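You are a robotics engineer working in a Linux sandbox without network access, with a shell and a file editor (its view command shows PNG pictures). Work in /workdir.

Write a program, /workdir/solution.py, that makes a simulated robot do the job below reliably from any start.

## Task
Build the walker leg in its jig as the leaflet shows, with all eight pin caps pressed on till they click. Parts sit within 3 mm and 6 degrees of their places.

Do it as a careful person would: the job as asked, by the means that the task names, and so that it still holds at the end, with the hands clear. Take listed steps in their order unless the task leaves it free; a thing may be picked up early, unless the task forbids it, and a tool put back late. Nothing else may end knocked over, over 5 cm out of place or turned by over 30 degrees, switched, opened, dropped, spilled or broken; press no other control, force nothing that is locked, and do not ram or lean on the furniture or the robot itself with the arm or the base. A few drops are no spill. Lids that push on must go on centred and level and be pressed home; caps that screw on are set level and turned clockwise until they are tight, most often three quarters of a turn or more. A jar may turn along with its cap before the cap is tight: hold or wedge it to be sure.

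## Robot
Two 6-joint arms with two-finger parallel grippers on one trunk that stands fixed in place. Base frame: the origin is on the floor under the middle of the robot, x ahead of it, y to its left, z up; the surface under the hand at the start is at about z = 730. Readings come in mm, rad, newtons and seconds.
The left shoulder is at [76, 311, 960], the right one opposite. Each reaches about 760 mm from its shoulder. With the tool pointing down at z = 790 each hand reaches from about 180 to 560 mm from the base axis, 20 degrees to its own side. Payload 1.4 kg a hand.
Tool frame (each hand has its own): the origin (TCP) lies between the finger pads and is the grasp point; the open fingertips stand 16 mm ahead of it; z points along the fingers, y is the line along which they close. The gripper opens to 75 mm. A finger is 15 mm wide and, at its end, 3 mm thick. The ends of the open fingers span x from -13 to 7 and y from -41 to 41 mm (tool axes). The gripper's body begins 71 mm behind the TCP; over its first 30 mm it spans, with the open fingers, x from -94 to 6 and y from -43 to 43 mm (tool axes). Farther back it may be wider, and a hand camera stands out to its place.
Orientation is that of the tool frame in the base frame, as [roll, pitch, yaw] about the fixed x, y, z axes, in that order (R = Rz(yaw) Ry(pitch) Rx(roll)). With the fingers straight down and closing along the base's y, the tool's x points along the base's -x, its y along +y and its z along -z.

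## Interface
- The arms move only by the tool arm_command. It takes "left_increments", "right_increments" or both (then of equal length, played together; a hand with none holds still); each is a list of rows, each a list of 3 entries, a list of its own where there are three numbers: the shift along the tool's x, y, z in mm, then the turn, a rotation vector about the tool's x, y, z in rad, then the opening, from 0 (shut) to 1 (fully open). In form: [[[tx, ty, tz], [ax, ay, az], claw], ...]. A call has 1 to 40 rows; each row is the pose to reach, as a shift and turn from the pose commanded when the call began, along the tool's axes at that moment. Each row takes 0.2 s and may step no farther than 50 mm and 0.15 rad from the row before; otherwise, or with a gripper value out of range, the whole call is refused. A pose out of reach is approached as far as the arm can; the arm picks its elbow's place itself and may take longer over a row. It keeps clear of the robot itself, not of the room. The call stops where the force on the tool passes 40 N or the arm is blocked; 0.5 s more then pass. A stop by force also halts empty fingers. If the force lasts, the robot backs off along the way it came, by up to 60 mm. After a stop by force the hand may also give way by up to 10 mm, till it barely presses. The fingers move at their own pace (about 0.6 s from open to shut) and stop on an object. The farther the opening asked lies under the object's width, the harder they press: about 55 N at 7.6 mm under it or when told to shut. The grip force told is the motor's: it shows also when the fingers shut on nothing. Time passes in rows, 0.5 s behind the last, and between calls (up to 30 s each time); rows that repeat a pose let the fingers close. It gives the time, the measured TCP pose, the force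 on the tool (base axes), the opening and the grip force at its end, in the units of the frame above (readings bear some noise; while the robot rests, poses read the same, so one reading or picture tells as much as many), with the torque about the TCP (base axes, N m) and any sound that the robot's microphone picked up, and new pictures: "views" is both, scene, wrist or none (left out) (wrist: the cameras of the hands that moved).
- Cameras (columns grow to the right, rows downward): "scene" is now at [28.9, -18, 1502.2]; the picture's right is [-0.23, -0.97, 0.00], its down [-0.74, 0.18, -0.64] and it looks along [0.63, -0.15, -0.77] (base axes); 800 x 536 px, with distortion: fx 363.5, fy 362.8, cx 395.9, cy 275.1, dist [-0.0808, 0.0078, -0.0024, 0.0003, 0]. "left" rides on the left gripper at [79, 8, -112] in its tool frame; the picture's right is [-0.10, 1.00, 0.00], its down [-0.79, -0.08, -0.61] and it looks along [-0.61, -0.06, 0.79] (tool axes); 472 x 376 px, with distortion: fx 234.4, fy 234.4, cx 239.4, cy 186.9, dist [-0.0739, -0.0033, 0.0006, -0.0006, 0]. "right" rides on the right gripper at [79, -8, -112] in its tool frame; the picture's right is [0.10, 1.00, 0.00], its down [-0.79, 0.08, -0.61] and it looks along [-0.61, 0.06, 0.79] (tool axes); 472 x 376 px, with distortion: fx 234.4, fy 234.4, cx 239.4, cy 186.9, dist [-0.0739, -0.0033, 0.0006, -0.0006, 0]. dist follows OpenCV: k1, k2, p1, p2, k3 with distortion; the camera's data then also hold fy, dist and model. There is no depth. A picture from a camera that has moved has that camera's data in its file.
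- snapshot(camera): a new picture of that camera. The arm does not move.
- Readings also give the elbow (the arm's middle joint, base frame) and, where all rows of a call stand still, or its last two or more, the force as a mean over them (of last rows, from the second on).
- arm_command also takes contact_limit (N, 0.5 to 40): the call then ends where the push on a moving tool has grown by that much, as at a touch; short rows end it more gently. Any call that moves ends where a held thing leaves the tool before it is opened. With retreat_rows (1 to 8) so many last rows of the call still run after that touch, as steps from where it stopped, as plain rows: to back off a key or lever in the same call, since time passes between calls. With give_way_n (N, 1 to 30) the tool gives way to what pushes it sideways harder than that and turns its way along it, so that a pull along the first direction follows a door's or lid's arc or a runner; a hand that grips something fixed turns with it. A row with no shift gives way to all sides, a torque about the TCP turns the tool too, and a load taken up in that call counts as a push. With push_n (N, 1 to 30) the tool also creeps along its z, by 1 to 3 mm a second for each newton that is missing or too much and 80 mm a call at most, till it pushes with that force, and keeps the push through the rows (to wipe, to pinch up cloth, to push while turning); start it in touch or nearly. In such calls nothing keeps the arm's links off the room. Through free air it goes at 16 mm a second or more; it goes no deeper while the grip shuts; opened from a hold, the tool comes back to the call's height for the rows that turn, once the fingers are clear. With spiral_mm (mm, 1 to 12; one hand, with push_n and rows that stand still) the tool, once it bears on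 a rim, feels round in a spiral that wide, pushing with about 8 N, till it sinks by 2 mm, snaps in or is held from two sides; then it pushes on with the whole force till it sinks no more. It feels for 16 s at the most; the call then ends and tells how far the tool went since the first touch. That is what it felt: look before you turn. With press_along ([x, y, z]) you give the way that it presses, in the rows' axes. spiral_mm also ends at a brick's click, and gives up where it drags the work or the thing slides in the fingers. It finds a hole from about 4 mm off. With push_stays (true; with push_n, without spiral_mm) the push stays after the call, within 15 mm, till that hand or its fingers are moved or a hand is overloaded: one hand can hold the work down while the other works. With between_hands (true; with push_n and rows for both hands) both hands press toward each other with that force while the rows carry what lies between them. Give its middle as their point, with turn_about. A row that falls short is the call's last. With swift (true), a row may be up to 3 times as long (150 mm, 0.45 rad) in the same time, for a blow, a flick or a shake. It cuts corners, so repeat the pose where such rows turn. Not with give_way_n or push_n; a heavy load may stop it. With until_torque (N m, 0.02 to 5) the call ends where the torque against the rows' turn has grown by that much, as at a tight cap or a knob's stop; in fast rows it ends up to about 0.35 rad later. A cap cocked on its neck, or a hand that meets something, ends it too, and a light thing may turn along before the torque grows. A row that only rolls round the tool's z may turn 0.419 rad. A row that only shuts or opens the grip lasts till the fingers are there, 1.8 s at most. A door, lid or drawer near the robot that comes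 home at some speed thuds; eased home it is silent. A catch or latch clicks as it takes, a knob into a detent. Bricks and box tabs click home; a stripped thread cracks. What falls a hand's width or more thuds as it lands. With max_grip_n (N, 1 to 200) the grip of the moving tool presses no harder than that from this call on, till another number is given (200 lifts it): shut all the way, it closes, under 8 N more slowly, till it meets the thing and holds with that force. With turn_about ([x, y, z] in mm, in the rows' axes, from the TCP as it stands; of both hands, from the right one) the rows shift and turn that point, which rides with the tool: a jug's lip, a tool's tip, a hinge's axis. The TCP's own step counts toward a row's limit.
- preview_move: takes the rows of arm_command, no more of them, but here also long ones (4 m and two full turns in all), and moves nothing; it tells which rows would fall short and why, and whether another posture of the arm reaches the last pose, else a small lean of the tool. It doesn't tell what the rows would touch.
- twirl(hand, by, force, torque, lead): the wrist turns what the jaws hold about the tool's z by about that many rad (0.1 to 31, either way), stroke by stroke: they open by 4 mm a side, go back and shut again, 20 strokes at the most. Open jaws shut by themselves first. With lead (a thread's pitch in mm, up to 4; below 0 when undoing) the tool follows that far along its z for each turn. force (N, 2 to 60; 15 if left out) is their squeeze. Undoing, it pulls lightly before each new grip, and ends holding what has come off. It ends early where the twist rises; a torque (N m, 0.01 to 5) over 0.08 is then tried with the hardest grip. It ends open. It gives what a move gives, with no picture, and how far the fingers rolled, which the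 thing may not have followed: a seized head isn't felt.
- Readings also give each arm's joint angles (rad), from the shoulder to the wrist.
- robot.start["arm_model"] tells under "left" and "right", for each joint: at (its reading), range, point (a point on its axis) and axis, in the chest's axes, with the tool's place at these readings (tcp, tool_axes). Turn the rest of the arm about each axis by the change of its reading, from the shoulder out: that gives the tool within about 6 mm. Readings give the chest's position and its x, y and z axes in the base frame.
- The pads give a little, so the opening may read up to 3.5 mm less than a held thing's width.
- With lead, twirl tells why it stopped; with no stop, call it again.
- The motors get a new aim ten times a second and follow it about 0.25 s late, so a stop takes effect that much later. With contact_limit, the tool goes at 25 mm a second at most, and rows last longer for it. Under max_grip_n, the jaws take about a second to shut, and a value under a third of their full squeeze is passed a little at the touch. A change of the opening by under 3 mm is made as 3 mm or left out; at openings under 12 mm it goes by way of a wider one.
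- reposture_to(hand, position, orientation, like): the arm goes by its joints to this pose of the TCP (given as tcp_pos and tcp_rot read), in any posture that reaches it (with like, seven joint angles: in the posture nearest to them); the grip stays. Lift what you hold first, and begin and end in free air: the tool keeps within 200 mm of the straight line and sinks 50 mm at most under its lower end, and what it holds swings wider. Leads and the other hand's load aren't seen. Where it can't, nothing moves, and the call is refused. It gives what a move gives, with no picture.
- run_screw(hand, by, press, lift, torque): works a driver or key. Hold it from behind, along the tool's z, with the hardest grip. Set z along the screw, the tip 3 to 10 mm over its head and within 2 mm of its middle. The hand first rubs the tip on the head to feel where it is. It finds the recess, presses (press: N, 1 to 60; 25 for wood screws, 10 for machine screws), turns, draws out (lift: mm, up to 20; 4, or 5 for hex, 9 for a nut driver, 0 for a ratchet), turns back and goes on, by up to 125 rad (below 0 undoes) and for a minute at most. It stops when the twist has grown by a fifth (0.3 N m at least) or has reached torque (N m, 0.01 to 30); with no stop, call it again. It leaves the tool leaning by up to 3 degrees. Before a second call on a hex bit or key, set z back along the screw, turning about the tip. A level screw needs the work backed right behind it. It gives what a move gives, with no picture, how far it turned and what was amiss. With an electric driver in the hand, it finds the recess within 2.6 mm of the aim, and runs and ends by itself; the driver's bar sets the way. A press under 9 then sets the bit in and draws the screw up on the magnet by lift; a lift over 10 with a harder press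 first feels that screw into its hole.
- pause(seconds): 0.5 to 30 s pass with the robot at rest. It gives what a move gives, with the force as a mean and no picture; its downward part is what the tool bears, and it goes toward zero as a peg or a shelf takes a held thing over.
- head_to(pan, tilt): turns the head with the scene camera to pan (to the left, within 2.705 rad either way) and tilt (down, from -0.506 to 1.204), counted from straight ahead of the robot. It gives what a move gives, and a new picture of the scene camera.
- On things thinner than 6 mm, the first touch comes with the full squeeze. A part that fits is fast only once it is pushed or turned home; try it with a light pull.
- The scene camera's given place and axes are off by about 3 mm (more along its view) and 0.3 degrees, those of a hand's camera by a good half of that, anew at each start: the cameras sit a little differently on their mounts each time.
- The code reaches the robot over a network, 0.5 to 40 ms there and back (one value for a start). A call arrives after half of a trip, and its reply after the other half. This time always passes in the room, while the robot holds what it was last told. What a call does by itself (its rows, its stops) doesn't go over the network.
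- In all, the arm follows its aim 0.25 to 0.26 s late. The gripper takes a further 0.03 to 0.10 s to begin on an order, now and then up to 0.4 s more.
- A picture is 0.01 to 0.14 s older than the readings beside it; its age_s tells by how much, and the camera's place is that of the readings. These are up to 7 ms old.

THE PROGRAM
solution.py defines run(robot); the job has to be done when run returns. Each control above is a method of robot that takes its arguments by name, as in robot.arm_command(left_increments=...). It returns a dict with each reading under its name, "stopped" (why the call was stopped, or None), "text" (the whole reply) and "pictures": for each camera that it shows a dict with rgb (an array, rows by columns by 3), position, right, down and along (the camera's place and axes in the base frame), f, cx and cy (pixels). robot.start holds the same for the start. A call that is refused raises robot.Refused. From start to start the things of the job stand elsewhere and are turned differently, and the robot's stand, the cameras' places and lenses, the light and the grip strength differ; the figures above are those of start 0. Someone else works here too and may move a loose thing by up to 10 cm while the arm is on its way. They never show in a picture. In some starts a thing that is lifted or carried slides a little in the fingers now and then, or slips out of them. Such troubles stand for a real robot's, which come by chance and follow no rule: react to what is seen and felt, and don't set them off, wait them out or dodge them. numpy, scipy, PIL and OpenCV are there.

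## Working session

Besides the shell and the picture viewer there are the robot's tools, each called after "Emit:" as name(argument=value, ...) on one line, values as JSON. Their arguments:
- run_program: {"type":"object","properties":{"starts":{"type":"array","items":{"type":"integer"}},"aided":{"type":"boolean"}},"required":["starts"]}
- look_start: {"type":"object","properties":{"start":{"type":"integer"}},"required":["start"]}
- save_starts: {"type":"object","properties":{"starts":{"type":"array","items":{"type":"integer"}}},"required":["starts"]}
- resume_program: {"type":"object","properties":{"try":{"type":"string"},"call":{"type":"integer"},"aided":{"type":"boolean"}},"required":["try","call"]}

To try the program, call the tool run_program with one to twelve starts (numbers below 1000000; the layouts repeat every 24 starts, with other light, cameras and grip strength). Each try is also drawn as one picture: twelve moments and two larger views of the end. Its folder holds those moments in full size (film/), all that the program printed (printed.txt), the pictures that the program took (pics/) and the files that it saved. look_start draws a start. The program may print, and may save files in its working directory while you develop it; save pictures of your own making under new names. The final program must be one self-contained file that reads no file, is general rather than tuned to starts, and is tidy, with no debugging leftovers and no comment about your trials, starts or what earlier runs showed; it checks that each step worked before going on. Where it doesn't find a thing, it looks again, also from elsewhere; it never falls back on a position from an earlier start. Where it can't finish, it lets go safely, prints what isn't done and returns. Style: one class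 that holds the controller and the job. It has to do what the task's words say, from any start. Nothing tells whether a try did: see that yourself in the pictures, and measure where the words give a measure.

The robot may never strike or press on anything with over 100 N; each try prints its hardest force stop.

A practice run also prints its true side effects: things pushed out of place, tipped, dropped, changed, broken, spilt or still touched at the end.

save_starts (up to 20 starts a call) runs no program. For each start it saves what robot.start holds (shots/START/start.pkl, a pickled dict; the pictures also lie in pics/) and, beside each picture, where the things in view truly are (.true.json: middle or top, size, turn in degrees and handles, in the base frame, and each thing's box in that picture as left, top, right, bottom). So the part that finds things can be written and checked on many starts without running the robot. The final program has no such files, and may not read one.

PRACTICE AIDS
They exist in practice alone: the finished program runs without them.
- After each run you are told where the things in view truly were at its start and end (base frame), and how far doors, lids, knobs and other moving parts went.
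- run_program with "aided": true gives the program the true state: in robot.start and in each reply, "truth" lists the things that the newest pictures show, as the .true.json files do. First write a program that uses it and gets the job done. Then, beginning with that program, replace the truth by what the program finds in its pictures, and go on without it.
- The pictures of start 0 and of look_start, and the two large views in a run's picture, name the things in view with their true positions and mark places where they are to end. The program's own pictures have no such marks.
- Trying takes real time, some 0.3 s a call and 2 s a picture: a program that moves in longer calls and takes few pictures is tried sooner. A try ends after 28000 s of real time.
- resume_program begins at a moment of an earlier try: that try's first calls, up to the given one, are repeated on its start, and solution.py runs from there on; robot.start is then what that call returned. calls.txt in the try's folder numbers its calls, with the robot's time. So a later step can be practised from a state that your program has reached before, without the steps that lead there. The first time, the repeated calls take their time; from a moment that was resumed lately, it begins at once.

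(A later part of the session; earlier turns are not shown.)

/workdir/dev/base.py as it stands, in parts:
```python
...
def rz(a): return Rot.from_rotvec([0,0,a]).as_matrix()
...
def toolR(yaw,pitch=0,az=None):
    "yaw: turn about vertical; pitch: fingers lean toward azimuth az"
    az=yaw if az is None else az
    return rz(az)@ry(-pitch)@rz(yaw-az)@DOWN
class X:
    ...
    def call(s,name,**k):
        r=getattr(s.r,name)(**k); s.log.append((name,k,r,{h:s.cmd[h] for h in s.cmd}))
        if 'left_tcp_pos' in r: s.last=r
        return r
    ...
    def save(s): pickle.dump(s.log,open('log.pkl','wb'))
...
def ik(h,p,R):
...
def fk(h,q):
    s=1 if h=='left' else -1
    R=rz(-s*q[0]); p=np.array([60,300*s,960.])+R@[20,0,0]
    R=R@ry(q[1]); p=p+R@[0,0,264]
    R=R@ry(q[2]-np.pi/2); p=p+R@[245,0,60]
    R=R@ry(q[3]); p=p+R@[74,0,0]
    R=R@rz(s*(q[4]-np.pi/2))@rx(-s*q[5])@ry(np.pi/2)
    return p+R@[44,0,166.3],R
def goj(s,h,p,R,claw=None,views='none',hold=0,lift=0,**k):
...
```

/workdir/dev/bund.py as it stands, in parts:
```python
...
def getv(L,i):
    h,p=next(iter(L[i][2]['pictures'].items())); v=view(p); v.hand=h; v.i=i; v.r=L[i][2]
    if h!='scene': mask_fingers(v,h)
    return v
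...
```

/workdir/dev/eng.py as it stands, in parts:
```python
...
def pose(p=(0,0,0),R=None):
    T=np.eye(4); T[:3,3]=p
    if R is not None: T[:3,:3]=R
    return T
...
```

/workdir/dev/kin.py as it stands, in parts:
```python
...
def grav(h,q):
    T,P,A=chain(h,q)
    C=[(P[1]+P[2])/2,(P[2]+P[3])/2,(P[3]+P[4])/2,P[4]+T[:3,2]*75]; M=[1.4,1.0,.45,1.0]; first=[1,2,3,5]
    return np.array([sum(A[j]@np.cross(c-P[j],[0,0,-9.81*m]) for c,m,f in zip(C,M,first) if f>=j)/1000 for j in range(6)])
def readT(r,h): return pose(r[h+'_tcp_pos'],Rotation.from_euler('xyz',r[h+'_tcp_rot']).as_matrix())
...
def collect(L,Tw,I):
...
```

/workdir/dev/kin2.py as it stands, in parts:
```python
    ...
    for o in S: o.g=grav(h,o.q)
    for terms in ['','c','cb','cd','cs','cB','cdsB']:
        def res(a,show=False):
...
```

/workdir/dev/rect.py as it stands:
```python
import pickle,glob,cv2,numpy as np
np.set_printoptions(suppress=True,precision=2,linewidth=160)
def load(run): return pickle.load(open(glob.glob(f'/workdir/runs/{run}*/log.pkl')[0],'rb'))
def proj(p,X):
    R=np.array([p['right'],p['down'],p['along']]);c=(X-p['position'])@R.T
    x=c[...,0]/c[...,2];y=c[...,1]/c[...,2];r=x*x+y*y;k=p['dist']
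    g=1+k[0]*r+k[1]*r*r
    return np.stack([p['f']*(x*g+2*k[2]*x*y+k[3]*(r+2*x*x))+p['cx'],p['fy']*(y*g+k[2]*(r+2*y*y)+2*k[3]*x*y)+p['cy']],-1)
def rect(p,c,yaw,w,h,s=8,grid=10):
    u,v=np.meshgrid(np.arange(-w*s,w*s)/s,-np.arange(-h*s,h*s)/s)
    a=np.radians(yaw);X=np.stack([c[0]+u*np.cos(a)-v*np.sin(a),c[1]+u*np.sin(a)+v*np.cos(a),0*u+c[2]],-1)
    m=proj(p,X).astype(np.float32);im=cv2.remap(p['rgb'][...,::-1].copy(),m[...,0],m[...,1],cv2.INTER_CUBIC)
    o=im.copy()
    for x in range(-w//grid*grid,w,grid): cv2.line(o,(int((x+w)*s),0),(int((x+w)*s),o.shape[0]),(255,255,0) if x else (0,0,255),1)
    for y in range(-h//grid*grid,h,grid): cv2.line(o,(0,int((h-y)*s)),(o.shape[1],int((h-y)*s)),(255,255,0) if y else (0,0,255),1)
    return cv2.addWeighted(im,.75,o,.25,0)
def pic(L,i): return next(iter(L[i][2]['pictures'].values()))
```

```bash
cd /workdir/dev; cat > kin3.py <<'E'
from kin import *
L=load('007');Tw=pose([442,8,742],rz(-np.pi/2))
O=collect(L,Tw,range(4,79));pickle.dump([(Tw,O)],open('/tmp/kin.pkl','wb'))
print(np.array([o.s for o in O]))
m=jig(PAR['jig']);T=O[-1].T;R=[]
for i in range(79,181):
    v=getv(L,i);T,s,n=fit(v,m,T,reaches=(9,7,5,4,3,2,2,1.5,1.5,1.5))
    Tt=Tw@inv(T)@inv(v.T)@readT(v.r,'right')
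    exec(open('base.py').read(),G:={})
    qc=G['ik']('right',*L[i][3]['right']);qr=G['ik']('right',np.array(v.r['right_tcp_pos']),readT(v.r,'right')[:3,:3]);qt=G['ik']('right',Tt[:3,3],Tt[:3,:3])
    R.append((qc,qr,qt,np.delete(v.r['right_joint angles'],2),Tt[:3,3],np.array(v.r['right_tcp_pos']),np.r_[v.r['right_contact_force'],v.r['right_moment']]))
pickle.dump(R,open('/tmp/sw.pkl','wb'))
E
python3 kin3.py; sed -i "s/\['','c','cb','cd','cs','cB','cdsB'\]/['c','cd','cB','cdB','cdsB']/" kin2.py; python3 kin2.py; python3 - <<'E'
import pickle,numpy as np
np.set_printoptions(suppress=True,precision=1,linewidth=170)
R=pickle.load(open('/tmp/sw.pkl','rb'))
A=[np.array([r[k] for r in R]) for k in range(7)]
for j in range(6):
    s=slice(17*j,17*j+17);c0=A[0][17*j+4,j]
    print('J',j+1,'cmd ',(A[0][s,j]-c0)*1000);print('    read',(A[3][s,j]-c0)*1000);print('  true-rd',((A[2]-A[1])[s,j]-np.median((A[2]-A[1])[:,j]))*1000)
E
```

```text
[0.5  0.65 0.51 0.44 0.69 0.67 0.47 0.64 0.68 0.7  0.73 0.67 0.7  0.47 0.63 0.68 0.66 0.7  0.54 0.44 0.66 0.68 0.65 0.57 0.49 0.61 0.5  0.58 0.57 0.6  0.54
 0.65 0.62 0.64 0.67 0.7  0.75 0.59 0.61 0.57 0.74 0.58 0.64 0.53 0.72 0.65 0.51 0.7  0.63 0.57 0.72 0.75 0.51 0.76 0.75 0.62 0.54 0.77 0.71 0.63 0.74 0.75
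 0.62 0.6  0.63 0.6  0.77 0.63 0.6  0.58 0.66 0.68 0.64]
left 36 c     cost 109 rms [1.08 0.78 0.96 0.17 0.17 0.15]
     off [-0.58 -0.28  0.23  1.05 -1.08  1.1 ] c [-0.    0.29  0.68  2.58  4.25 -0.  ] cam [ 0.23 -0.07  0.28] [-0.07  0.41  0.19]
left 36 cd    cost 59 rms [0.68 0.59 0.66 0.14 0.16 0.15]
     off [-0.66  0.17 -0.16  1.13 -1.07  1.1 ] c [-0.    0.2   0.67  2.2   3.42 -0.  ] d [-0.13 -0.03 -0.02 -0.02 -0.06 -0.07] cam [ 0.36  0.16 -0.65] [-0.11  0.39  0.18]
left 36 cB    cost 99 rms [1.01 0.72 0.89 0.12 0.18 0.17]
     off [-0.24 -0.67  0.5   1.15 -1.11  1.2 ] c [ 0.    0.42  0.49  1.86  4.32 -0.  ] cam [ 0.32  0.24 -0.09] [-0.08  0.39  0.18] B [ 7.82  0.53 -1.25] [ 0.11 -0.05  0.02]
left 36 cdB   cost 51 rms [0.67 0.6  0.67 0.13 0.19 0.17]
     off [-0.29 -0.34  0.09  1.27 -1.1   1.17] c [ 0.    0.36  0.48  1.54  2.95 -0.  ] d [-0.13 -0.04 -0.02 -0.02 -0.05 -0.07] cam [ 0.4   0.52 -1.03] [-0.1   0.38  0.18] B [ 6.98  0.87 -1.57] [0.13 0.   0.03]
left 36 cdsB  cost 46 rms [0.67 0.54 0.51 0.15 0.19 0.12]
     off [-0.28 -0.34  0.23  1.28 -1.05  1.19] c [-0.    0.37  0.37  1.38 -0.31 -0.  ] d [-0.12 -0.03 -0.01 -0.02 -0.04 -0.04] s [-0.   -0.17 -0.2  -0.2  -0.39 -0.07] cam [ 0.42  0.34 -0.71] [-0.1   0.36  0.17] B [ 7.17  0.94 -2.13] [ 0.   -0.12  0.03]
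right 37 c     cost 156 rms [1.09 1.09 1.   0.3  0.26 0.24]
     off [-0.92 -0.78  0.31  0.72 -1.59 -0.03] c [0.   0.75 0.07 4.74 3.64 0.  ] cam [ 2.08  1.11 -0.32] [ 0.03  0.   -0.05]
right 37 cd    cost 81 rms [0.97 0.84 0.6  0.33 0.18 0.23]
     off [-0.94 -0.41 -0.32  0.83 -1.57  0.02] c [-0.    0.67  0.52  4.58  3.24 -0.  ] d [-0.14 -0.03  0.02 -0.02 -0.05 -0.04] cam [ 2.14  1.3  -0.51] [ 0.03  0.04 -0.03]
right 37 cB    cost 107 rms [0.81 0.65 0.68 0.1  0.14 0.15]
     off [-0.46 -0.13  0.31  0.53 -1.82  0.41] c [ 0.    0.5   0.48  1.93  5.54 -0.  ] cam [ 1.67  0.83 -0.43] [-0.03  0.05 -0.01] B [ 3.17 -1.27 -0.49] [-0.21 -0.82 -0.04]
right 37 cdB   cost 31 rms [0.39 0.27 0.31 0.11 0.12 0.09]
     off [-0.42  0.36 -0.29  0.57 -1.8   0.47] c [0.   0.31 0.86 2.   5.25 0.  ] d [-0.14 -0.02 -0.   -0.01 -0.03 -0.02] cam [ 1.74  1.03 -0.68] [-0.05  0.06 -0.  ] B [ 2.33 -2.33  0.11] [-0.26 -0.76 -0.04]
right 37 cdsB  cost 27 rms [0.34 0.3  0.36 0.09 0.13 0.09]
     off [-0.4   0.16 -0.32  0.64 -1.76  0.5 ] c [ 0.    0.62  1.01  1.33  0.64 -0.  ] d [-0.14 -0.02  0.   -0.01 -0.03 -0.03] s [ 0.11 -0.11  0.06 -0.05 -0.43  0.02] cam [ 1.79  0.7  -0.17] [-0.03  0.05 -0.01] B [ 2.53 -2.56  0.16] [-0.14 -0.89 -0.04]
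J 1 cmd  [ 12.   9.   6.   3.   0.  -3.  -6.  -9. -12.  -9.  -6.  -3.   0.   3.   6.   9.  12.]
    read [  7.7   7.7   5.7   3.7   0.7  -1.3  -3.3  -6.3 -10.3  -4.3  -6.3  -4.3  -1.3   0.7   3.7   5.7   9.7]
  true-rd [-3.9 -3.  -2.4  0.   1.3  1.5  1.4  1.8  1.5 -4.1 -2.3 -3.3 -3.8 -3.3 -3.8 -4.1 -4. ]
J 2 cmd  [ 12.   9.   6.   3.   0.  -3.  -6.  -9. -12.  -9.  -6.  -3.   0.   3.   6.   9.  12.]
    read [ 1.8  5.8  7.8  3.8  3.8  3.8 -5.2 -3.2 -5.2 -5.2 -5.2 -5.2 -5.2 -5.2  0.8  1.8 12.8]
  true-rd [ 0.1  1.6  0.6 -0.1  1.  -0.1  1.7  0.1  0.4  1.2  0.1 -1.8  1.5 -0.2  1.  -1.7  0.7]
J 3 cmd  [ 12.   9.   6.   3.   0.  -3.  -6.  -9. -12.  -9.  -6.  -3.   0.   3.   6.   9.  12.]
    read [  7.9   5.9   5.9  -3.1 -10.1  -5.1   3.9  -6.1 -15.1  -8.1  -5.1   7.9   0.9   1.9  19.9   5.9  21.9]
  true-rd [ 0.7 -1.1 -0.1 -0.8 -0.8 -2.9  3.8 -0.7 -4.   0.3  1.3  0.8  2.4  1.7 -0.1 -0.8  1.2]
J 4 cmd  [ 24.  18.  12.   6.   0.  -6. -12. -18. -24. -18. -12.  -6.   0.   6.  12.  18.  24.]
    read [ 18.7  14.7   9.7  14.7   4.7 -15.3  -6.3  -8.3 -18.3 -20.3  -8.3 -11.3  -2.3  12.7  18.7  21.7  28.7]
  true-rd [ -4.4   1.6   1.6  -3.4  -2.8   4.3  -0.7  -1.4   0.2   2.9  -3.    2.8   0.9  -4.7  -4.6 -10.   -3.3]
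J 5 cmd  [ 24.  18.  12.   6.   0.  -6. -12. -18. -24. -18. -12.  -6.   0.   6.  12.  18.  24.]
    read [ 19.2  17.2  10.2  12.2   9.2  -4.8  -3.8 -11.8 -18.8 -18.8  -8.8 -10.8   0.2  -1.8  10.2   9.2  17.2]
  true-rd [41.9 -2.4  1.2  0.5  0.9  2.7  0.3  1.4  1.7  0.4 -2.1  0.1 -2.  -0.8 -1.6 -1.7 -0.7]
J 6 cmd  [ 32.  24.  16.   8.   0.  -8. -16. -24. -32. -24. -16.  -8.   0.   8.  16.  24.  32.]
    read [ 29.7  28.7  22.7  12.7  12.7  -5.3 -10.3 -15.3 -31.3 -22.3 -17.3 -17.3   0.7   5.7  10.7  21.7  28.7]
  true-rd [-1.1  0.   0.5  0.6  0.4  0.3  0.   0.2  0.9 -0.5  0.2  0.2 -1.1 -0.4 -0.5 -0.8 -0.4]
```

```bash
cd /workdir/dev; python3 - <<'E'
import pickle,numpy as np
np.set_printoptions(suppress=True,precision=1,linewidth=170,formatter={'float':lambda x:'%5.1f'%x})
exec(open('base.py').read())
R=pickle.load(open('/tmp/sw.pkl','rb'))
from rect import load
L=load('007')
np.set_printoptions(suppress=True,precision=1,linewidth=170,formatter={'float':lambda x:'%5.1f'%x})
for i in list(range(0,12))+list(range(34,51))+list(range(88,96)):
    qc,qr,qt,q,pt,pr,F=R[i]
    print(i,'%.1f'%(L[79+i][2]['t']-L[78+i][2]['t']),(q-qc)*1000,pr-fk('right',qc)[0],pt-pr,F[:3])
E
```

```text
0 0.8 [ -4.3  -1.2  -3.1   0.7   5.2   1.7] [  2.1  -1.4   1.6] [ -0.1  -2.9  -0.2] [ -1.2  -1.1  -0.4]
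1 0.7 [ -1.3  -1.2  -3.1   2.7   3.2   0.7] [  1.2  -0.8   1.4] [  0.0  -2.5  -0.1] [ -1.0  -1.6   0.1]
2 0.7 [ -0.3  -5.2  12.9  -6.3   3.2   0.7] [ -0.8  -1.1  -1.3] [ -0.3  -2.2  -0.3] [  1.5   0.4   0.3]
3 0.8 [  0.7  -5.2  12.9  -8.3   0.2   0.7] [ -1.0  -0.5  -1.2] [ -1.2  -1.8  -0.7] [  8.6   4.7  -0.3]
4 0.8 [  0.7  -3.2   7.9  -4.3   2.2  -1.3] [ -0.7  -0.1  -0.2] [ -1.1  -0.9  -0.1] [ -0.9  -0.5   0.5]
5 0.7 [  1.7  -3.2   1.9  -2.3   2.2   1.7] [ -0.6   0.8   0.8] [ -1.1  -0.7  -0.0] [ -2.3  -1.2  -1.1]
6 0.7 [  2.7  -3.2   1.9  -2.3   2.2   0.7] [ -0.0   1.2   1.0] [ -1.3  -0.8  -0.3] [  1.9   2.7  -0.4]
7 0.8 [  2.7  -3.2   1.9  -4.3   2.2   0.7] [ -0.4   1.3   1.0] [ -1.3  -0.7  -0.2] [  2.3   2.9   0.6]
8 0.7 [  1.7  -5.2  15.9  -9.3   2.2   1.7] [ -1.9  -0.3  -2.0] [ -1.6  -1.0  -0.3] [  2.3   2.7   0.0]
9 0.8 [  4.7  -3.2  10.9  -1.3   2.2   1.7] [ -3.2  -0.0  -1.2] [  0.9  -2.4  -0.2] [ -9.3  -6.5   0.5]
10 0.8 [ -0.3  -3.2   7.9  -2.3   2.2   1.7] [ -0.6  -1.0  -0.4] [ -0.4  -2.3  -0.1] [  0.1  -0.9   0.3]
11 0.7 [ -1.3  -3.2   5.9  -1.3   2.2   1.7] [  0.2  -1.3   0.1] [  0.4  -2.2   0.0] [ -2.8  -1.9   0.3]
34 0.8 [  0.7   8.8  -4.1   4.7   0.2   0.7] [ -1.0  -0.5  -3.4] [ -1.0  -1.1  -0.7] [  2.4   2.2  -1.3]
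35 0.7 [  0.7  10.8  -3.1   4.7   0.2   0.7] [ -1.8  -0.9  -3.9] [ -0.6  -1.1  -0.4] [ -1.1  -0.8  -0.7]
36 0.8 [ -1.3   5.8  -0.1  -1.3  -1.8   0.7] [ -0.2  -0.1  -2.2] [ -1.3  -1.0  -0.7] [  8.7   6.6  -1.0]
37 0.7 [ -1.3   5.8  -6.1   2.7   0.2  -1.3] [  0.5  -0.0  -1.3] [ -1.5  -0.8  -0.4] [  8.0   5.7  -0.5]
38 0.8 [ -1.3   8.8 -10.1   9.7   0.2  -1.3] [ -0.4  -0.5  -1.1] [ -0.8  -0.5  -0.1] [ -9.4  -6.5   0.2]
39 0.7 [  0.7   5.8  -2.1  -1.3   3.2   0.7] [  0.0   0.0  -2.3] [ -0.8  -1.4  -0.3] [  2.4   2.1   0.7]
40 0.7 [  0.7   0.8   9.9  -8.3   0.2  -1.3] [ -0.3  -0.5  -2.4] [ -1.5  -1.4  -0.6] [  8.9   6.7  -0.7]
41 0.8 [  0.7   1.8   2.9  -2.3   2.2   0.7] [ -0.4  -0.2  -1.7] [ -0.5  -1.3  -0.0] [ -2.0  -0.9  -0.9]
42 0.7 [  0.7   1.8  -3.1   0.7   2.2   0.7] [ -0.0  -0.1  -0.4] [ -0.7  -0.8  -0.0] [ -1.9  -1.2  -0.3]
43 0.7 [  0.7   0.8   0.9  -2.3   2.2   0.7] [  0.1   0.5  -0.3] [ -1.1  -1.7  -0.7] [  7.7   6.1  -0.1]
44 0.7 [ -1.3   1.8   0.9  -2.3   2.2   0.7] [  0.2  -0.4  -1.0] [ -1.2  -1.2  -0.2] [  1.3   1.3   0.5]
45 0.8 [  0.7   0.8  10.9  -2.3   2.2   0.7] [ -1.6  -1.6  -2.7] [ -1.1  -1.4  -0.2] [  2.2   1.9   0.8]
46 0.8 [  0.7   1.8   0.9   4.7   2.2   0.7] [ -1.5  -0.8  -0.9] [ -0.5  -1.3  -0.3] [ -8.3  -5.5   0.2]
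47 0.8 [  0.7   0.8  -1.1  -1.3   2.2   0.7] [  0.1   0.2   0.1] [ -0.9  -1.5  -0.1] [  2.2   1.0   1.0]
48 0.7 [  0.7   0.8  13.9  -6.3   2.2   0.7] [ -1.8  -1.2  -3.2] [ -0.8  -1.5  -0.3] [  2.0   1.3  -0.2]
49 0.8 [ -1.3   1.8  -3.1   7.7   2.2  -1.3] [ -0.5  -1.3   0.6] [ -0.9  -0.3  -0.0] [ -8.2  -4.7  -0.4]
50 0.8 [  0.7  -1.2   9.9  -2.3   2.2  -1.3] [ -1.3  -1.1  -1.8] [ -0.9  -1.4  -0.4] [  1.6   1.8   0.0]
88 0.8 [ -1.3   0.8   8.9  -2.3   2.2   4.7] [ -1.4  -1.3  -1.9] [ -0.7  -1.3  -0.3] [  2.1   1.0   0.1]
89 0.7 [  0.7   0.8   8.9  -4.3   2.2  12.7] [ -1.6  -0.7  -2.2] [ -0.5  -1.5  -0.0] [  2.7   1.1   0.0]
90 0.7 [  0.7   5.8 -13.1  12.7   0.2   2.7] [  0.1  -0.1   1.2] [ -0.3  -1.4   0.1] [ -0.9  -2.0   0.4]
91 0.7 [  0.7   3.8  -8.1   9.7   2.2   5.7] [ -0.4   0.2   0.8] [ -0.4  -2.0  -0.7] [  7.2   4.9  -0.9]
92 0.8 [  0.7   3.8  -8.1   9.7   2.2   8.7] [ -0.3   0.1   0.1] [ -0.2  -1.8  -0.2] [ -0.8   0.2   0.5]
93 0.7 [ -1.3   5.8  -8.1   9.7   2.2   0.7] [ -0.0  -0.6   0.1] [ -0.5  -1.1   0.2] [ -1.8  -1.2   0.4]
94 0.7 [  0.7   5.8 -13.1  12.7   0.2   1.7] [ -0.2  -0.1   0.9] [ -0.2  -1.6  -0.1] [ -2.8  -1.3  -0.7]
95 0.8 [ -1.3   3.8  -5.1   5.7   2.2  -1.3] [ -0.5  -0.7  -0.4] [ -0.8  -1.2  -0.0] [  1.7   0.5  -1.1]
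```

```bash
cd /workdir; cat > dev/e4.py <<'E'
def park(x,h):
    s=1 if h=='left' else -1
    return x.goj(h,[250,s*480,980],toolR(0))
def run(robot):
    x=X(robot); rng=np.random.default_rng(1); t0=time.time()
    np.set_printoptions(suppress=True,precision=1,linewidth=170,formatter={'float':lambda x:'%5.1f'%x})
    h='right'
    def show(tag,r):
        p,R=x.cmd[h]
        print('%-10s'%tag,'%.1f'%r['t'],np.array(r[h+'_tcp_pos'])-p,(np.delete(r[h+'_joint angles'],2)-ik(h,p,R))*1000,np.array(r[h+'_contact_force']),r['stopped'] or '')
    def mv(tag,d,n=1,hold=0,**k):
        p,R=x.cmd[h]; d=np.array(d,float)
        rows=[[list(R.T@d*min(1,(i+1)/n)),[0,0,0],1] for i in range(n+hold)]
        x.cmd[h]=(p+d,R); show(tag,x.call('arm_command',right_increments=rows,views='none',**k))
    try:
        park(x,'left');park(x,'right')
        R=toolR(0.3,0.0); p=np.array([432,-32,830.])
        show('goj',x.goj(h,p,R))
        for i in range(3): show('pause',x.call('pause',seconds=.5))
        for i in range(6): mv('still1',[0,0,0])
        for i in range(3): mv('still5',[0,0,0],5)
        for i in range(3): mv('still20',[0,0,0],20)
        for i in range(2): show('pause',x.call('pause',seconds=2))
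        for n,hold in((1,0),(10,0),(2,6)):
            for d in([0,0,-10],[0,0,-10],[0,0,20],[5,0,0],[-5,0,0]): mv(f'n{n}h{hold}',d,n,hold)
        for d in([0,0,-10],[0,0,-10],[0,0,20],[5,0,0],[-5,0,0]): mv('cl',d,3,0,contact_limit=20)
        for i in range(3): mv('cl still',[0,0,0],1,contact_limit=20)
        for i in range(8): mv('x.5',[.5,0,0])
        for i in range(8): mv('z.5',[0,0,-.5])
        print(time.time()-t0)
    finally: x.save()
E
cat dev/base.py dev/e4.py > solution.py
```

```text
(no output)
```

Emit:
run_program(starts=[1])

```text
start 1: the program ran to its end; ended at 85 s after 62 calls; force stops 0; side effects: none; picture: runs/008_start1/film.png
truly, at the start (base frame, mm): leg jig middle [442.0, 8.0, 751.0], turned -90.0 degrees; hip block middle [541.0, 208.0, 758.0], turned -106.0 degrees; knee block middle [621.0, 272.0, 758.0], turned -177.0 degrees; foot block middle [550.0, 351.0, 758.0], turned 76.0 degrees; foot sole middle [612.0, -8.0, 750.0], turned -63.0 degrees; thigh link middle [344.0, 110.0, 746.0], turned -71.0 degrees; thigh link middle [449.0, 351.0, 746.0], turned 38.0 degrees; shin link middle [433.0, 253.0, 746.0], turned -85.0 degrees; shin link middle [485.0, -337.0, 746.0], turned 13.0 degrees; pin cap middle [576.0, 48.0, 748.0], turned -121.0 degrees; pin cap middle [311.0, -230.0, 736.0], turned -179.0 degrees; pin cap middle [547.0, -68.0, 748.0], turned -34.0 degrees; pin cap middle [376.0, -300.0, 748.0], turned -139.0 degrees; pin cap middle [356.0, -339.0, 748.0], turned -46.0 degrees; pin cap middle [590.0, -162.0, 748.0], turned -115.0 degrees; green project board middle [480.0, 10.0, 736.0], turned -90.0 degrees
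truly, at the end (base frame, mm): leg jig middle [442.0, 8.0, 751.0], turned -90.0 degrees; hip block middle [541.0, 208.0, 758.0], turned -106.0 degrees; knee block middle [621.0, 272.0, 758.0], turned -177.0 degrees; foot block middle [550.0, 351.0, 758.0], turned 76.0 degrees; foot sole middle [612.0, -8.0, 750.0], turned -63.0 degrees; thigh link middle [344.0, 110.0, 746.0], turned -71.0 degrees; thigh link middle [449.0, 351.0, 746.0], turned 38.0 degrees; shin link middle [433.0, 253.0, 746.0], turned -85.0 degrees; shin link middle [485.0, -337.0, 746.0], turned 13.0 degrees; pin cap middle [576.0, 48.0, 748.0], turned -121.0 degrees; pin cap middle [311.0, -230.0, 736.0], turned -179.0 degrees; pin cap middle [547.0, -68.0, 748.0], turned -34.0 degrees; pin cap middle [376.0, -300.0, 748.0], turned -139.0 degrees; pin cap middle [636.0, -196.0, 748.0], turned -136.0 degrees; pin cap middle [356.0, -339.0, 748.0], turned -46.0 degrees; pin cap middle [590.0, -162.0, 748.0], turned -115.0 degrees
truly, parts that move: brown mailer right front ear turns from 90 (shut) to 0 (open) degrees: -0 at the start, -0 to -0 on the way, -0 at the end
.3  -0.5] 
n2h6       63.5 [  0.4   1.9   3.2] [  2.3 -13.9  13.9 -11.6  -1.8   4.3] [ -2.2  -1.8  -0.1] 
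n2h6       65.6 [ -1.3  -1.4  -3.9] [ -1.3   7.8   3.8   0.8  -1.8  -1.3] [  2.5   0.7  -0.4] 
cl         66.9 [ -1.9  -0.7  -0.8] [  0.7  -0.7   6.5   1.6  -1.8   0.7] [ -7.2  -5.1   0.2] 
cl         68.0 [  0.2   0.0   2.7] [ -1.3  -7.1   3.6  -1.1  -1.8   0.7] [  1.3   0.1   0.9] 
cl         69.4 [ -0.8  -0.8  -5.3] [ -1.3   3.8  12.8 -13.2  -1.8   0.7] [  3.0   2.6  -0.7] 
cl         70.5 [ -0.3   1.2   1.4] [  1.3 -13.9  20.9 -15.6  -1.8   4.3] [ -8.2  -5.7  -1.2] 
cl         71.6 [ -1.5  -1.0  -4.3] [ -1.3  10.8  -1.2   2.8  -1.8  -1.3] [  3.1   2.5  -0.6] 
cl still   72.3 [ -1.6  -1.0  -4.4] [ -1.3  10.8  -1.2   2.8  -1.8  -1.3] [  2.0   1.6  -0.4] 
cl still   73.0 [ -1.6  -1.0  -4.3] [ -1.3  10.8  -1.2   2.8  -1.8  -1.3] [  3.3   1.8  -0.3] 
cl still   73.8 [ -1.6  -1.0  -4.3] [ -1.3  10.8  -1.2   2.8  -1.8  -1.3] [  2.2   2.0  -0.4] 
x.5        74.5 [ -2.1  -1.0  -4.3] [ -0.7   8.1   4.1   0.3  -1.8  -0.7] [  1.7   1.5  -0.2] 
x.5        75.2 [ -2.6  -1.0  -4.3] [ -0.2   5.3   9.4  -2.3  -1.8  -0.2] [  2.2   2.7  -0.3] 
x.5        75.9 [ -1.6  -0.5  -3.1] [  0.4   2.5   7.8  -3.8  -1.8   0.4] [ -1.3  -0.2   0.1] 
x.5        76.6 [ -1.6  -0.6  -2.7] [  1.0  -0.4  11.2  -6.4  -1.8   1.0] [ -1.2  -1.4  -1.4] 
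x.5        77.3 [ -0.6   0.4  -0.6] [ -0.5  -1.2   6.7  -3.1  -1.8   1.5] [ -7.3  -4.3  -0.7] 
x.5        78.0 [  0.2   1.0   0.7] [  0.1  -4.1   3.2  -4.7  -1.8   2.1] [ -6.5  -4.9  -1.1] 
x.5        78.8 [  0.0   1.2   0.9] [  0.6  -7.0  10.8  -8.4  -1.8   2.6] [ -2.8  -1.2   0.2] 
x.5        79.5 [ -0.5   1.2   0.9] [  1.2 -10.0  14.4 -11.1  -1.8   3.2] [ -2.4  -2.1   0.3] 
z.5        80.2 [ -0.5   1.2   1.4] [  1.2 -10.2  12.9  -9.3  -1.8   3.2] [ -3.1  -1.7  -0.2] 
z.5        80.9 [ -0.3   1.2   1.8] [  1.2 -10.4  13.4  -9.5  -1.8   3.2] [ -1.2  -0.6   0.8] 
z.5        81.6 [ -0.4   1.2   2.3] [  1.2 -10.7   9.8  -5.8  -1.8   3.2] [ -1.5  -1.6   0.5] 
z.5        82.3 [ -0.3   1.2   2.6] [  1.2 -10.9  10.3  -6.0  -1.8   3.2] [ -1.6  -1.7   0.2] 
z.5        83.1 [ -0.3   1.1   3.1] [  1.2 -11.1   8.8  -4.2  -1.8   3.2] [ -1.4  -0.7   0.9] 
z.5        83.8 [ -0.1   0.9   3.2] [  1.2 -11.4   5.3  -2.5  -1.8   3.2] [ -3.0  -1.5  -0.1] 
z.5        84.6 [ -0.6   1.2   3.2] [  1.2  -9.7   3.8  -0.7  -1.8   3.2] [ -7.6  -5.4   0.7] 
z.5        85.3 [ -0.1   1.0   3.5] [  1.2  -9.9   4.3   1.0  -1.8   3.2] [ -1.7  -0.1   1.3] 
62.316567182540894
```

```bash
cd /workdir; cat runs/008*/printed.txt | head -45
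```

```text
goj        8.4 [ -0.4  -1.0   3.1] [ -3.3 -13.2  12.8  -3.2  -3.8  -1.3] [  1.9   0.4  -0.1] 
pause      9.4 [ -0.8  -1.0   3.1] [ -3.3 -13.2  12.8  -1.2  -3.8  -1.3] [ -2.2  -1.7   0.9] 
pause      10.4 [ -0.8  -1.0   3.0] [ -3.3 -13.2  12.8  -1.2  -3.8  -1.3] [ -2.6  -0.2  -0.4] 
pause      11.4 [ -0.7  -1.0   3.0] [ -3.3 -13.2  12.8  -1.2  -3.8  -1.3] [ -0.6  -1.2   0.9] 
still1     12.2 [ -0.7  -1.0   3.0] [ -3.3 -13.2  12.8  -1.2  -3.8  -1.3] [ -1.6  -0.4   0.3] 
still1     12.9 [ -0.7  -1.0   3.0] [ -3.3 -13.2  12.8  -1.2  -3.8  -1.3] [ -1.2  -1.1   0.5] 
still1     13.6 [ -0.7  -1.0   3.0] [ -3.3 -13.2  12.8  -1.2  -3.8  -1.3] [ -0.8  -1.3   0.5] 
still1     14.3 [ -0.7  -1.0   3.0] [ -3.3 -13.2  12.8  -1.2  -3.8  -1.3] [ -0.6  -0.7   0.9] 
still1     15.0 [ -0.7  -1.0   3.0] [ -3.3 -13.2  12.8  -1.2  -3.8  -1.3] [ -0.9  -0.9  -0.6] 
still1     15.7 [ -0.7  -1.0   3.0] [ -3.3 -13.2  12.8  -1.2  -3.8  -1.3] [ -0.7  -1.1   0.4] 
still5     17.3 [ -0.7  -0.9   3.0] [ -3.3 -13.2  12.8  -1.2  -3.8  -1.3] [ -1.7  -1.6   0.3] 
still5     18.8 [ -0.7  -0.9   3.0] [ -3.3 -13.2  12.8  -1.2  -3.8  -1.3] [ -1.6  -1.1   0.4] 
still5     20.3 [ -0.6  -0.9   3.0] [ -3.3 -13.2  12.8  -1.2  -3.8  -1.3] [ -1.7  -0.8  -0.2] 
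still20    24.8 [ -0.6  -0.9   2.9] [ -3.3 -13.2  12.8  -1.2  -3.8  -1.3] [ -1.1  -0.2  -0.3] 
still20    29.3 [ -0.5  -0.9   2.9] [ -3.3 -12.2  12.8  -1.2  -3.8  -1.3] [ -1.5  -0.7  -0.9] 
still20    33.8 [ -0.5  -0.9   2.9] [ -3.3 -12.2  12.8  -1.2  -3.8  -1.3] [ -1.8  -0.9   0.1] 
pause      36.4 [ -0.5  -0.9   2.8] [ -3.3 -12.2  12.8  -1.2  -3.8  -1.3] [ -1.0  -0.7   0.1] 
pause      38.9 [ -0.5  -0.9   2.8] [ -3.3 -12.2  10.8  -1.2  -3.8  -1.3] [ -0.2  -0.9  -0.6] 
n1h0       39.6 [  0.7   0.0   4.4] [ -3.3  -9.7   1.5   2.6  -3.8   0.7] [ -1.2  -0.6   0.7] 
n1h0       40.3 [  0.2  -0.1   3.9] [ -1.3 -13.1   6.6  -1.1  -3.8   0.7] [  0.1  -0.1   0.8] 
n1h0       41.0 [ -0.4  -1.8  -2.3] [ -4.3   0.8   8.8  -4.2  -3.8  -1.3] [  4.6   3.5  -0.5] 
n1h0       41.7 [  1.1   2.2   3.6] [  1.3 -10.9   2.9  -6.6  -3.8   4.3] [ -5.2  -4.1  -0.1] 
n1h0       42.4 [ -2.0  -2.0  -5.6] [ -3.3  10.8   3.8   0.8  -3.8  -1.3] [  4.3   2.4  -0.1] 
n10h0      45.0 [ -1.5  -0.6  -1.4] [  0.7   1.3   6.5  -2.4  -1.8   0.7] [ -6.5  -3.6   0.2] 
n10h0      47.5 [ -0.1   0.6   3.1] [  0.7  -6.1  -1.4   3.9  -1.8   0.7] [  4.0   2.4  -1.0] 
n10h0      50.0 [ -1.1  -0.7  -5.6] [  0.7   7.8   8.8 -10.2  -1.8   0.7] [  0.3  -0.5  -0.6] 
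n10h0      52.5 [  0.1   1.7   1.6] [  2.3  -8.9   8.9  -8.6  -1.8   4.3] [ -2.9  -1.6  -0.5] 
n10h0      55.0 [ -1.1  -1.0  -3.9] [ -1.3   8.8  -1.2   2.8  -1.8  -1.3] [  2.1   2.8   0.6] 
n2h6       57.1 [  0.2  -0.3   0.4] [ -1.3   1.3  -4.5   2.6  -1.8   0.7] [  0.8   0.7   0.3] 
n2h6       59.3 [  1.0   0.4   3.5] [ -1.3  -7.1  -1.4   1.9  -1.8   0.7] [  0.2   0.5   0.1] 
n2h6       61.4 [ -2.0  -1.5  -6.3] [ -1.3   3.8  17.8 -13.2  -1.8   0.7] [ -1.9   0.3  -0.5] 
n2h6       63.5 [  0.4   1.9   3.2] [  2.3 -13.9  13.9 -11.6  -1.8   4.3] [ -2.2  -1.8  -0.1] 
n2h6       65.6 [ -1.3  -1.4  -3.9] [ -1.3   7.8   3.8   0.8  -1.8  -1.3] [  2.5   0.7  -0.4] 
cl         66.9 [ -1.9  -0.7  -0.8] [  0.7  -0.7   6.5   1.6  -1.8   0.7] [ -7.2  -5.1   0.2] 
cl         68.0 [  0.2   0.0   2.7] [ -1.3  -7.1   3.6  -1.1  -1.8   0.7] [  1.3   0.1   0.9] 
cl         69.4 [ -0.8  -0.8  -5.3] [ -1.3   3.8  12.8 -13.2  -1.8   0.7] [  3.0   2.6  -0.7] 
cl         70.5 [ -0.3   1.2   1.4] [  1.3 -13.9  20.9 -15.6  -1.8   4.3] [ -8.2  -5.7  -1.2] 
cl         71.6 [ -1.5  -1.0  -4.3] [ -1.3  10.8  -1.2   2.8  -1.8  -1.3] [  3.1   2.5  -0.6] 
cl still   72.3 [ -1.6  -1.0  -4.4] [ -1.3  10.8  -1.2   2.8  -1.8  -1.3] [  2.0   1.6  -0.4] 
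cl still   73.0 [ -1.6  -1.0  -4.3] [ -1.3  10.8  -1.2   2.8  -1.8  -1.3] [  3.3   1.8  -0.3] 
cl still   73.8 [ -1.6  -1.0  -4.3] [ -1.3  10.8  -1.2   2.8  -1.8  -1.3] [  2.2   2.0  -0.4] 
x.5        74.5 [ -2.1  -1.0  -4.3] [ -0.7   8.1   4.1   0.3  -1.8  -0.7] [  1.7   1.5  -0.2] 
x.5        75.2 [ -2.6  -1.0  -4.3] [ -0.2   5.3   9.4  -2.3  -1.8  -0.2] [  2.2   2.7  -0.3] 
x.5        75.9 [ -1.6  -0.5  -3.1] [  0.4   2.5   7.8  -3.8  -1.8   0.4] [ -1.3  -0.2   0.1] 
x.5        76.6 [ -1.6  -0.6  -2.7] [  1.0  -0.4  11.2  -6.4  -1.8   1.0] [ -1.2  -1.4  -1.4] 
```

```bash
cd /workdir/dev; cat > fr.py <<'E'
from kin import *
G={};exec(open('base.py').read(),G);ik=G['ik']
np.set_printoptions(suppress=True,precision=1,linewidth=170,formatter={'float':lambda x:'%5.1f'%x})
for run,I in (('007',range(4,79)),('006',range(4,73)),('005',range(4,36))):
  L=load(run)
  for h in('left','right'):
    E=[];D=[];Gs=[];prev=None
    for i in I:
        if L[i][0]!='arm_command' or h+'_increments' not in L[i][1]: continue
        r=L[i][2];T=readT(r,h);q=ik(h,T[:3,3],T[:3,:3]);qc=ik(h,*L[i][3][h])
        if prev is not None and q is not None: E.append((q-qc)*1000);D.append(qc-prev);Gs.append(grav(h,q))
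        prev=qc
    if len(E)<8: continue
    E,D,Gs=map(np.array,(E,D,Gs));print(run,h,len(E))
    for j in range(6):
        k=abs(D[:,j])>.06;A=np.c_[np.ones(k.sum()),-np.sign(D[k,j]),Gs[k,j]][:,:3 if j in(1,2,3) else 2]
        x=np.linalg.lstsq(A,E[k,j],rcond=None)[0];print('   J',j+1,'bias,dead,grav',x,'res %.1f'%np.std(E[k,j]-A@x),'g %.1f'%Gs[:,j].mean(),end=' |' if j%2==0 else '\n')
L=load('007')
for i in range(113,130):
    r=L[i][2];T=readT(r,'right');q=ik('right',T[:3,3],T[:3,:3]);qc=ik('right',*L[i][3]['right'])
    if i==113:q0=qc
    print((qc-q0)[1:4]*1000,(q-q0)[1:4]*1000,np.array(r['right_moment'])*10)
print(q0)
E
python3 fr.py
```

```text
007 left 37
   J 1 bias,dead,grav [  0.9   2.7] res 1.7 g 0.0 |   J 2 bias,dead,grav [  1.5   6.2  -0.1] res 3.3 g 8.4
   J 3 bias,dead,grav [  0.5   4.2   0.2] res 4.7 g 4.9 |   J 4 bias,dead,grav [ -3.1   4.1   4.4] res 4.9 g 0.5
   J 5 bias,dead,grav [  0.4   4.4] res 2.5 g -0.0 |   J 6 bias,dead,grav [  0.1   3.7] res 2.8 g 0.0
007 right 36
   J 1 bias,dead,grav [  0.5   2.4] res 1.3 g 0.0 |   J 2 bias,dead,grav [ -0.4   7.0  -0.0] res 3.7 g 8.9
   J 3 bias,dead,grav [ 48.8   5.8  -9.8] res 5.6 g 4.9 |   J 4 bias,dead,grav [ -3.8   2.2  10.1] res 5.9 g 0.4
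   J 5 bias,dead,grav [  0.2   4.5] res 2.4 g 0.0 |   J 6 bias,dead,grav [  1.6   3.4] res 2.6 g 0.0
006 left 27
   J 1 bias,dead,grav [  0.3   1.5] res 1.3 g 0.0 |   J 2 bias,dead,grav [  1.8   7.8  -0.2] res 2.1 g 9.5
   J 3 bias,dead,grav [ -2.5   4.6   1.2] res 4.1 g 4.6 |   J 4 bias,dead,grav [ -2.7   6.0  -0.1] res 3.7 g 0.4
   J 5 bias,dead,grav [  0.4   5.0] res 2.5 g -0.0 |   J 6 bias,dead,grav [ -0.7   3.2] res 2.1 g 0.0
006 right 40
   J 1 bias,dead,grav [  1.5   1.9] res 1.8 g 0.0 |   J 2 bias,dead,grav [ -5.9   7.2   0.6] res 3.1 g 8.4
   J 3 bias,dead,grav [ -2.8   4.6   0.9] res 3.8 g 4.3 |   J 4 bias,dead,grav [  0.0   4.5  -1.5] res 3.9 g 0.2
   J 5 bias,dead,grav [ -0.8   4.8] res 2.7 g 0.1 |   J 6 bias,dead,grav [ -0.7   4.6] res 2.6 g 0.0
005 left 31
   J 1 bias,dead,grav [ -0.5   2.2] res 1.5 g 0.0 |   J 2 bias,dead,grav [ -1.6   3.9   0.2] res 5.7 g 9.2
   J 3 bias,dead,grav [ 23.4   0.2  -5.8] res 8.3 g 4.2 |   J 4 bias,dead,grav [ -0.5   0.3   3.8] res 6.2 g 0.1
   J 5 bias,dead,grav [ -0.8   2.9] res 2.1 g -0.0 |   J 6 bias,dead,grav [  0.8   2.7] res 2.3 g 0.0
[  0.0   0.0   0.0] [ 11.0  -5.7   4.4] [  0.1  -0.2   0.3]
[  0.0  -3.0  -0.0] [ 10.8  -5.6   4.5] [  0.3   0.0   0.6]
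[  0.0  -6.0   0.0] [  4.4  -5.2  -2.7] [ -0.6   0.1  -0.1]
[  0.0  -9.0   0.0] [  6.5 -16.1   2.4] [ -0.5   0.4  -0.4]
[  0.0 -12.0  -0.0] [  8.1 -22.0   9.0] [  0.5  -0.7  -0.1]
[  0.0 -15.0   0.0] [  8.6 -21.7   2.2] [  0.1  -0.3  -0.2]
[  0.0 -18.0   0.0] [  2.6 -12.8  -5.4] [ -0.8   0.5  -0.4]
[  0.0 -21.0   0.0] [  2.7 -19.2  -2.1] [  0.4   0.0  -0.2]
[  0.0 -24.0  -0.0] [  1.5 -25.2   0.7] [  0.2  -0.6   0.1]
[  0.0 -21.0   0.0] [ -0.3 -19.8  -2.9] [ -0.6   0.5   0.1]
[  0.0 -18.0   0.0] [  2.2 -18.0  -1.2] [  0.0   0.3   0.0]
[  0.0 -15.0   0.0] [ -0.5  -2.2  -5.5] [  0.0   0.2  -0.2]
[  0.0 -12.0  -0.0] [ -0.7  -6.2   0.7] [  0.3  -0.5   0.0]
[  0.0  -9.0   0.0] [  0.1  -9.8   0.1] [  0.1   0.4   0.2]
[  0.0  -6.0   0.0] [  0.2   7.4  -6.8] [  0.2   0.1   0.1]
[  0.0  -3.0  -0.0] [  1.8  -7.7   9.2] [  0.1  -0.5  -0.4]
[  0.0   0.0   0.0] [ -0.3   8.8  -3.0] [ -0.4   0.4   0.1]
[  0.6   1.1   0.9   1.2   1.6   0.3]
```

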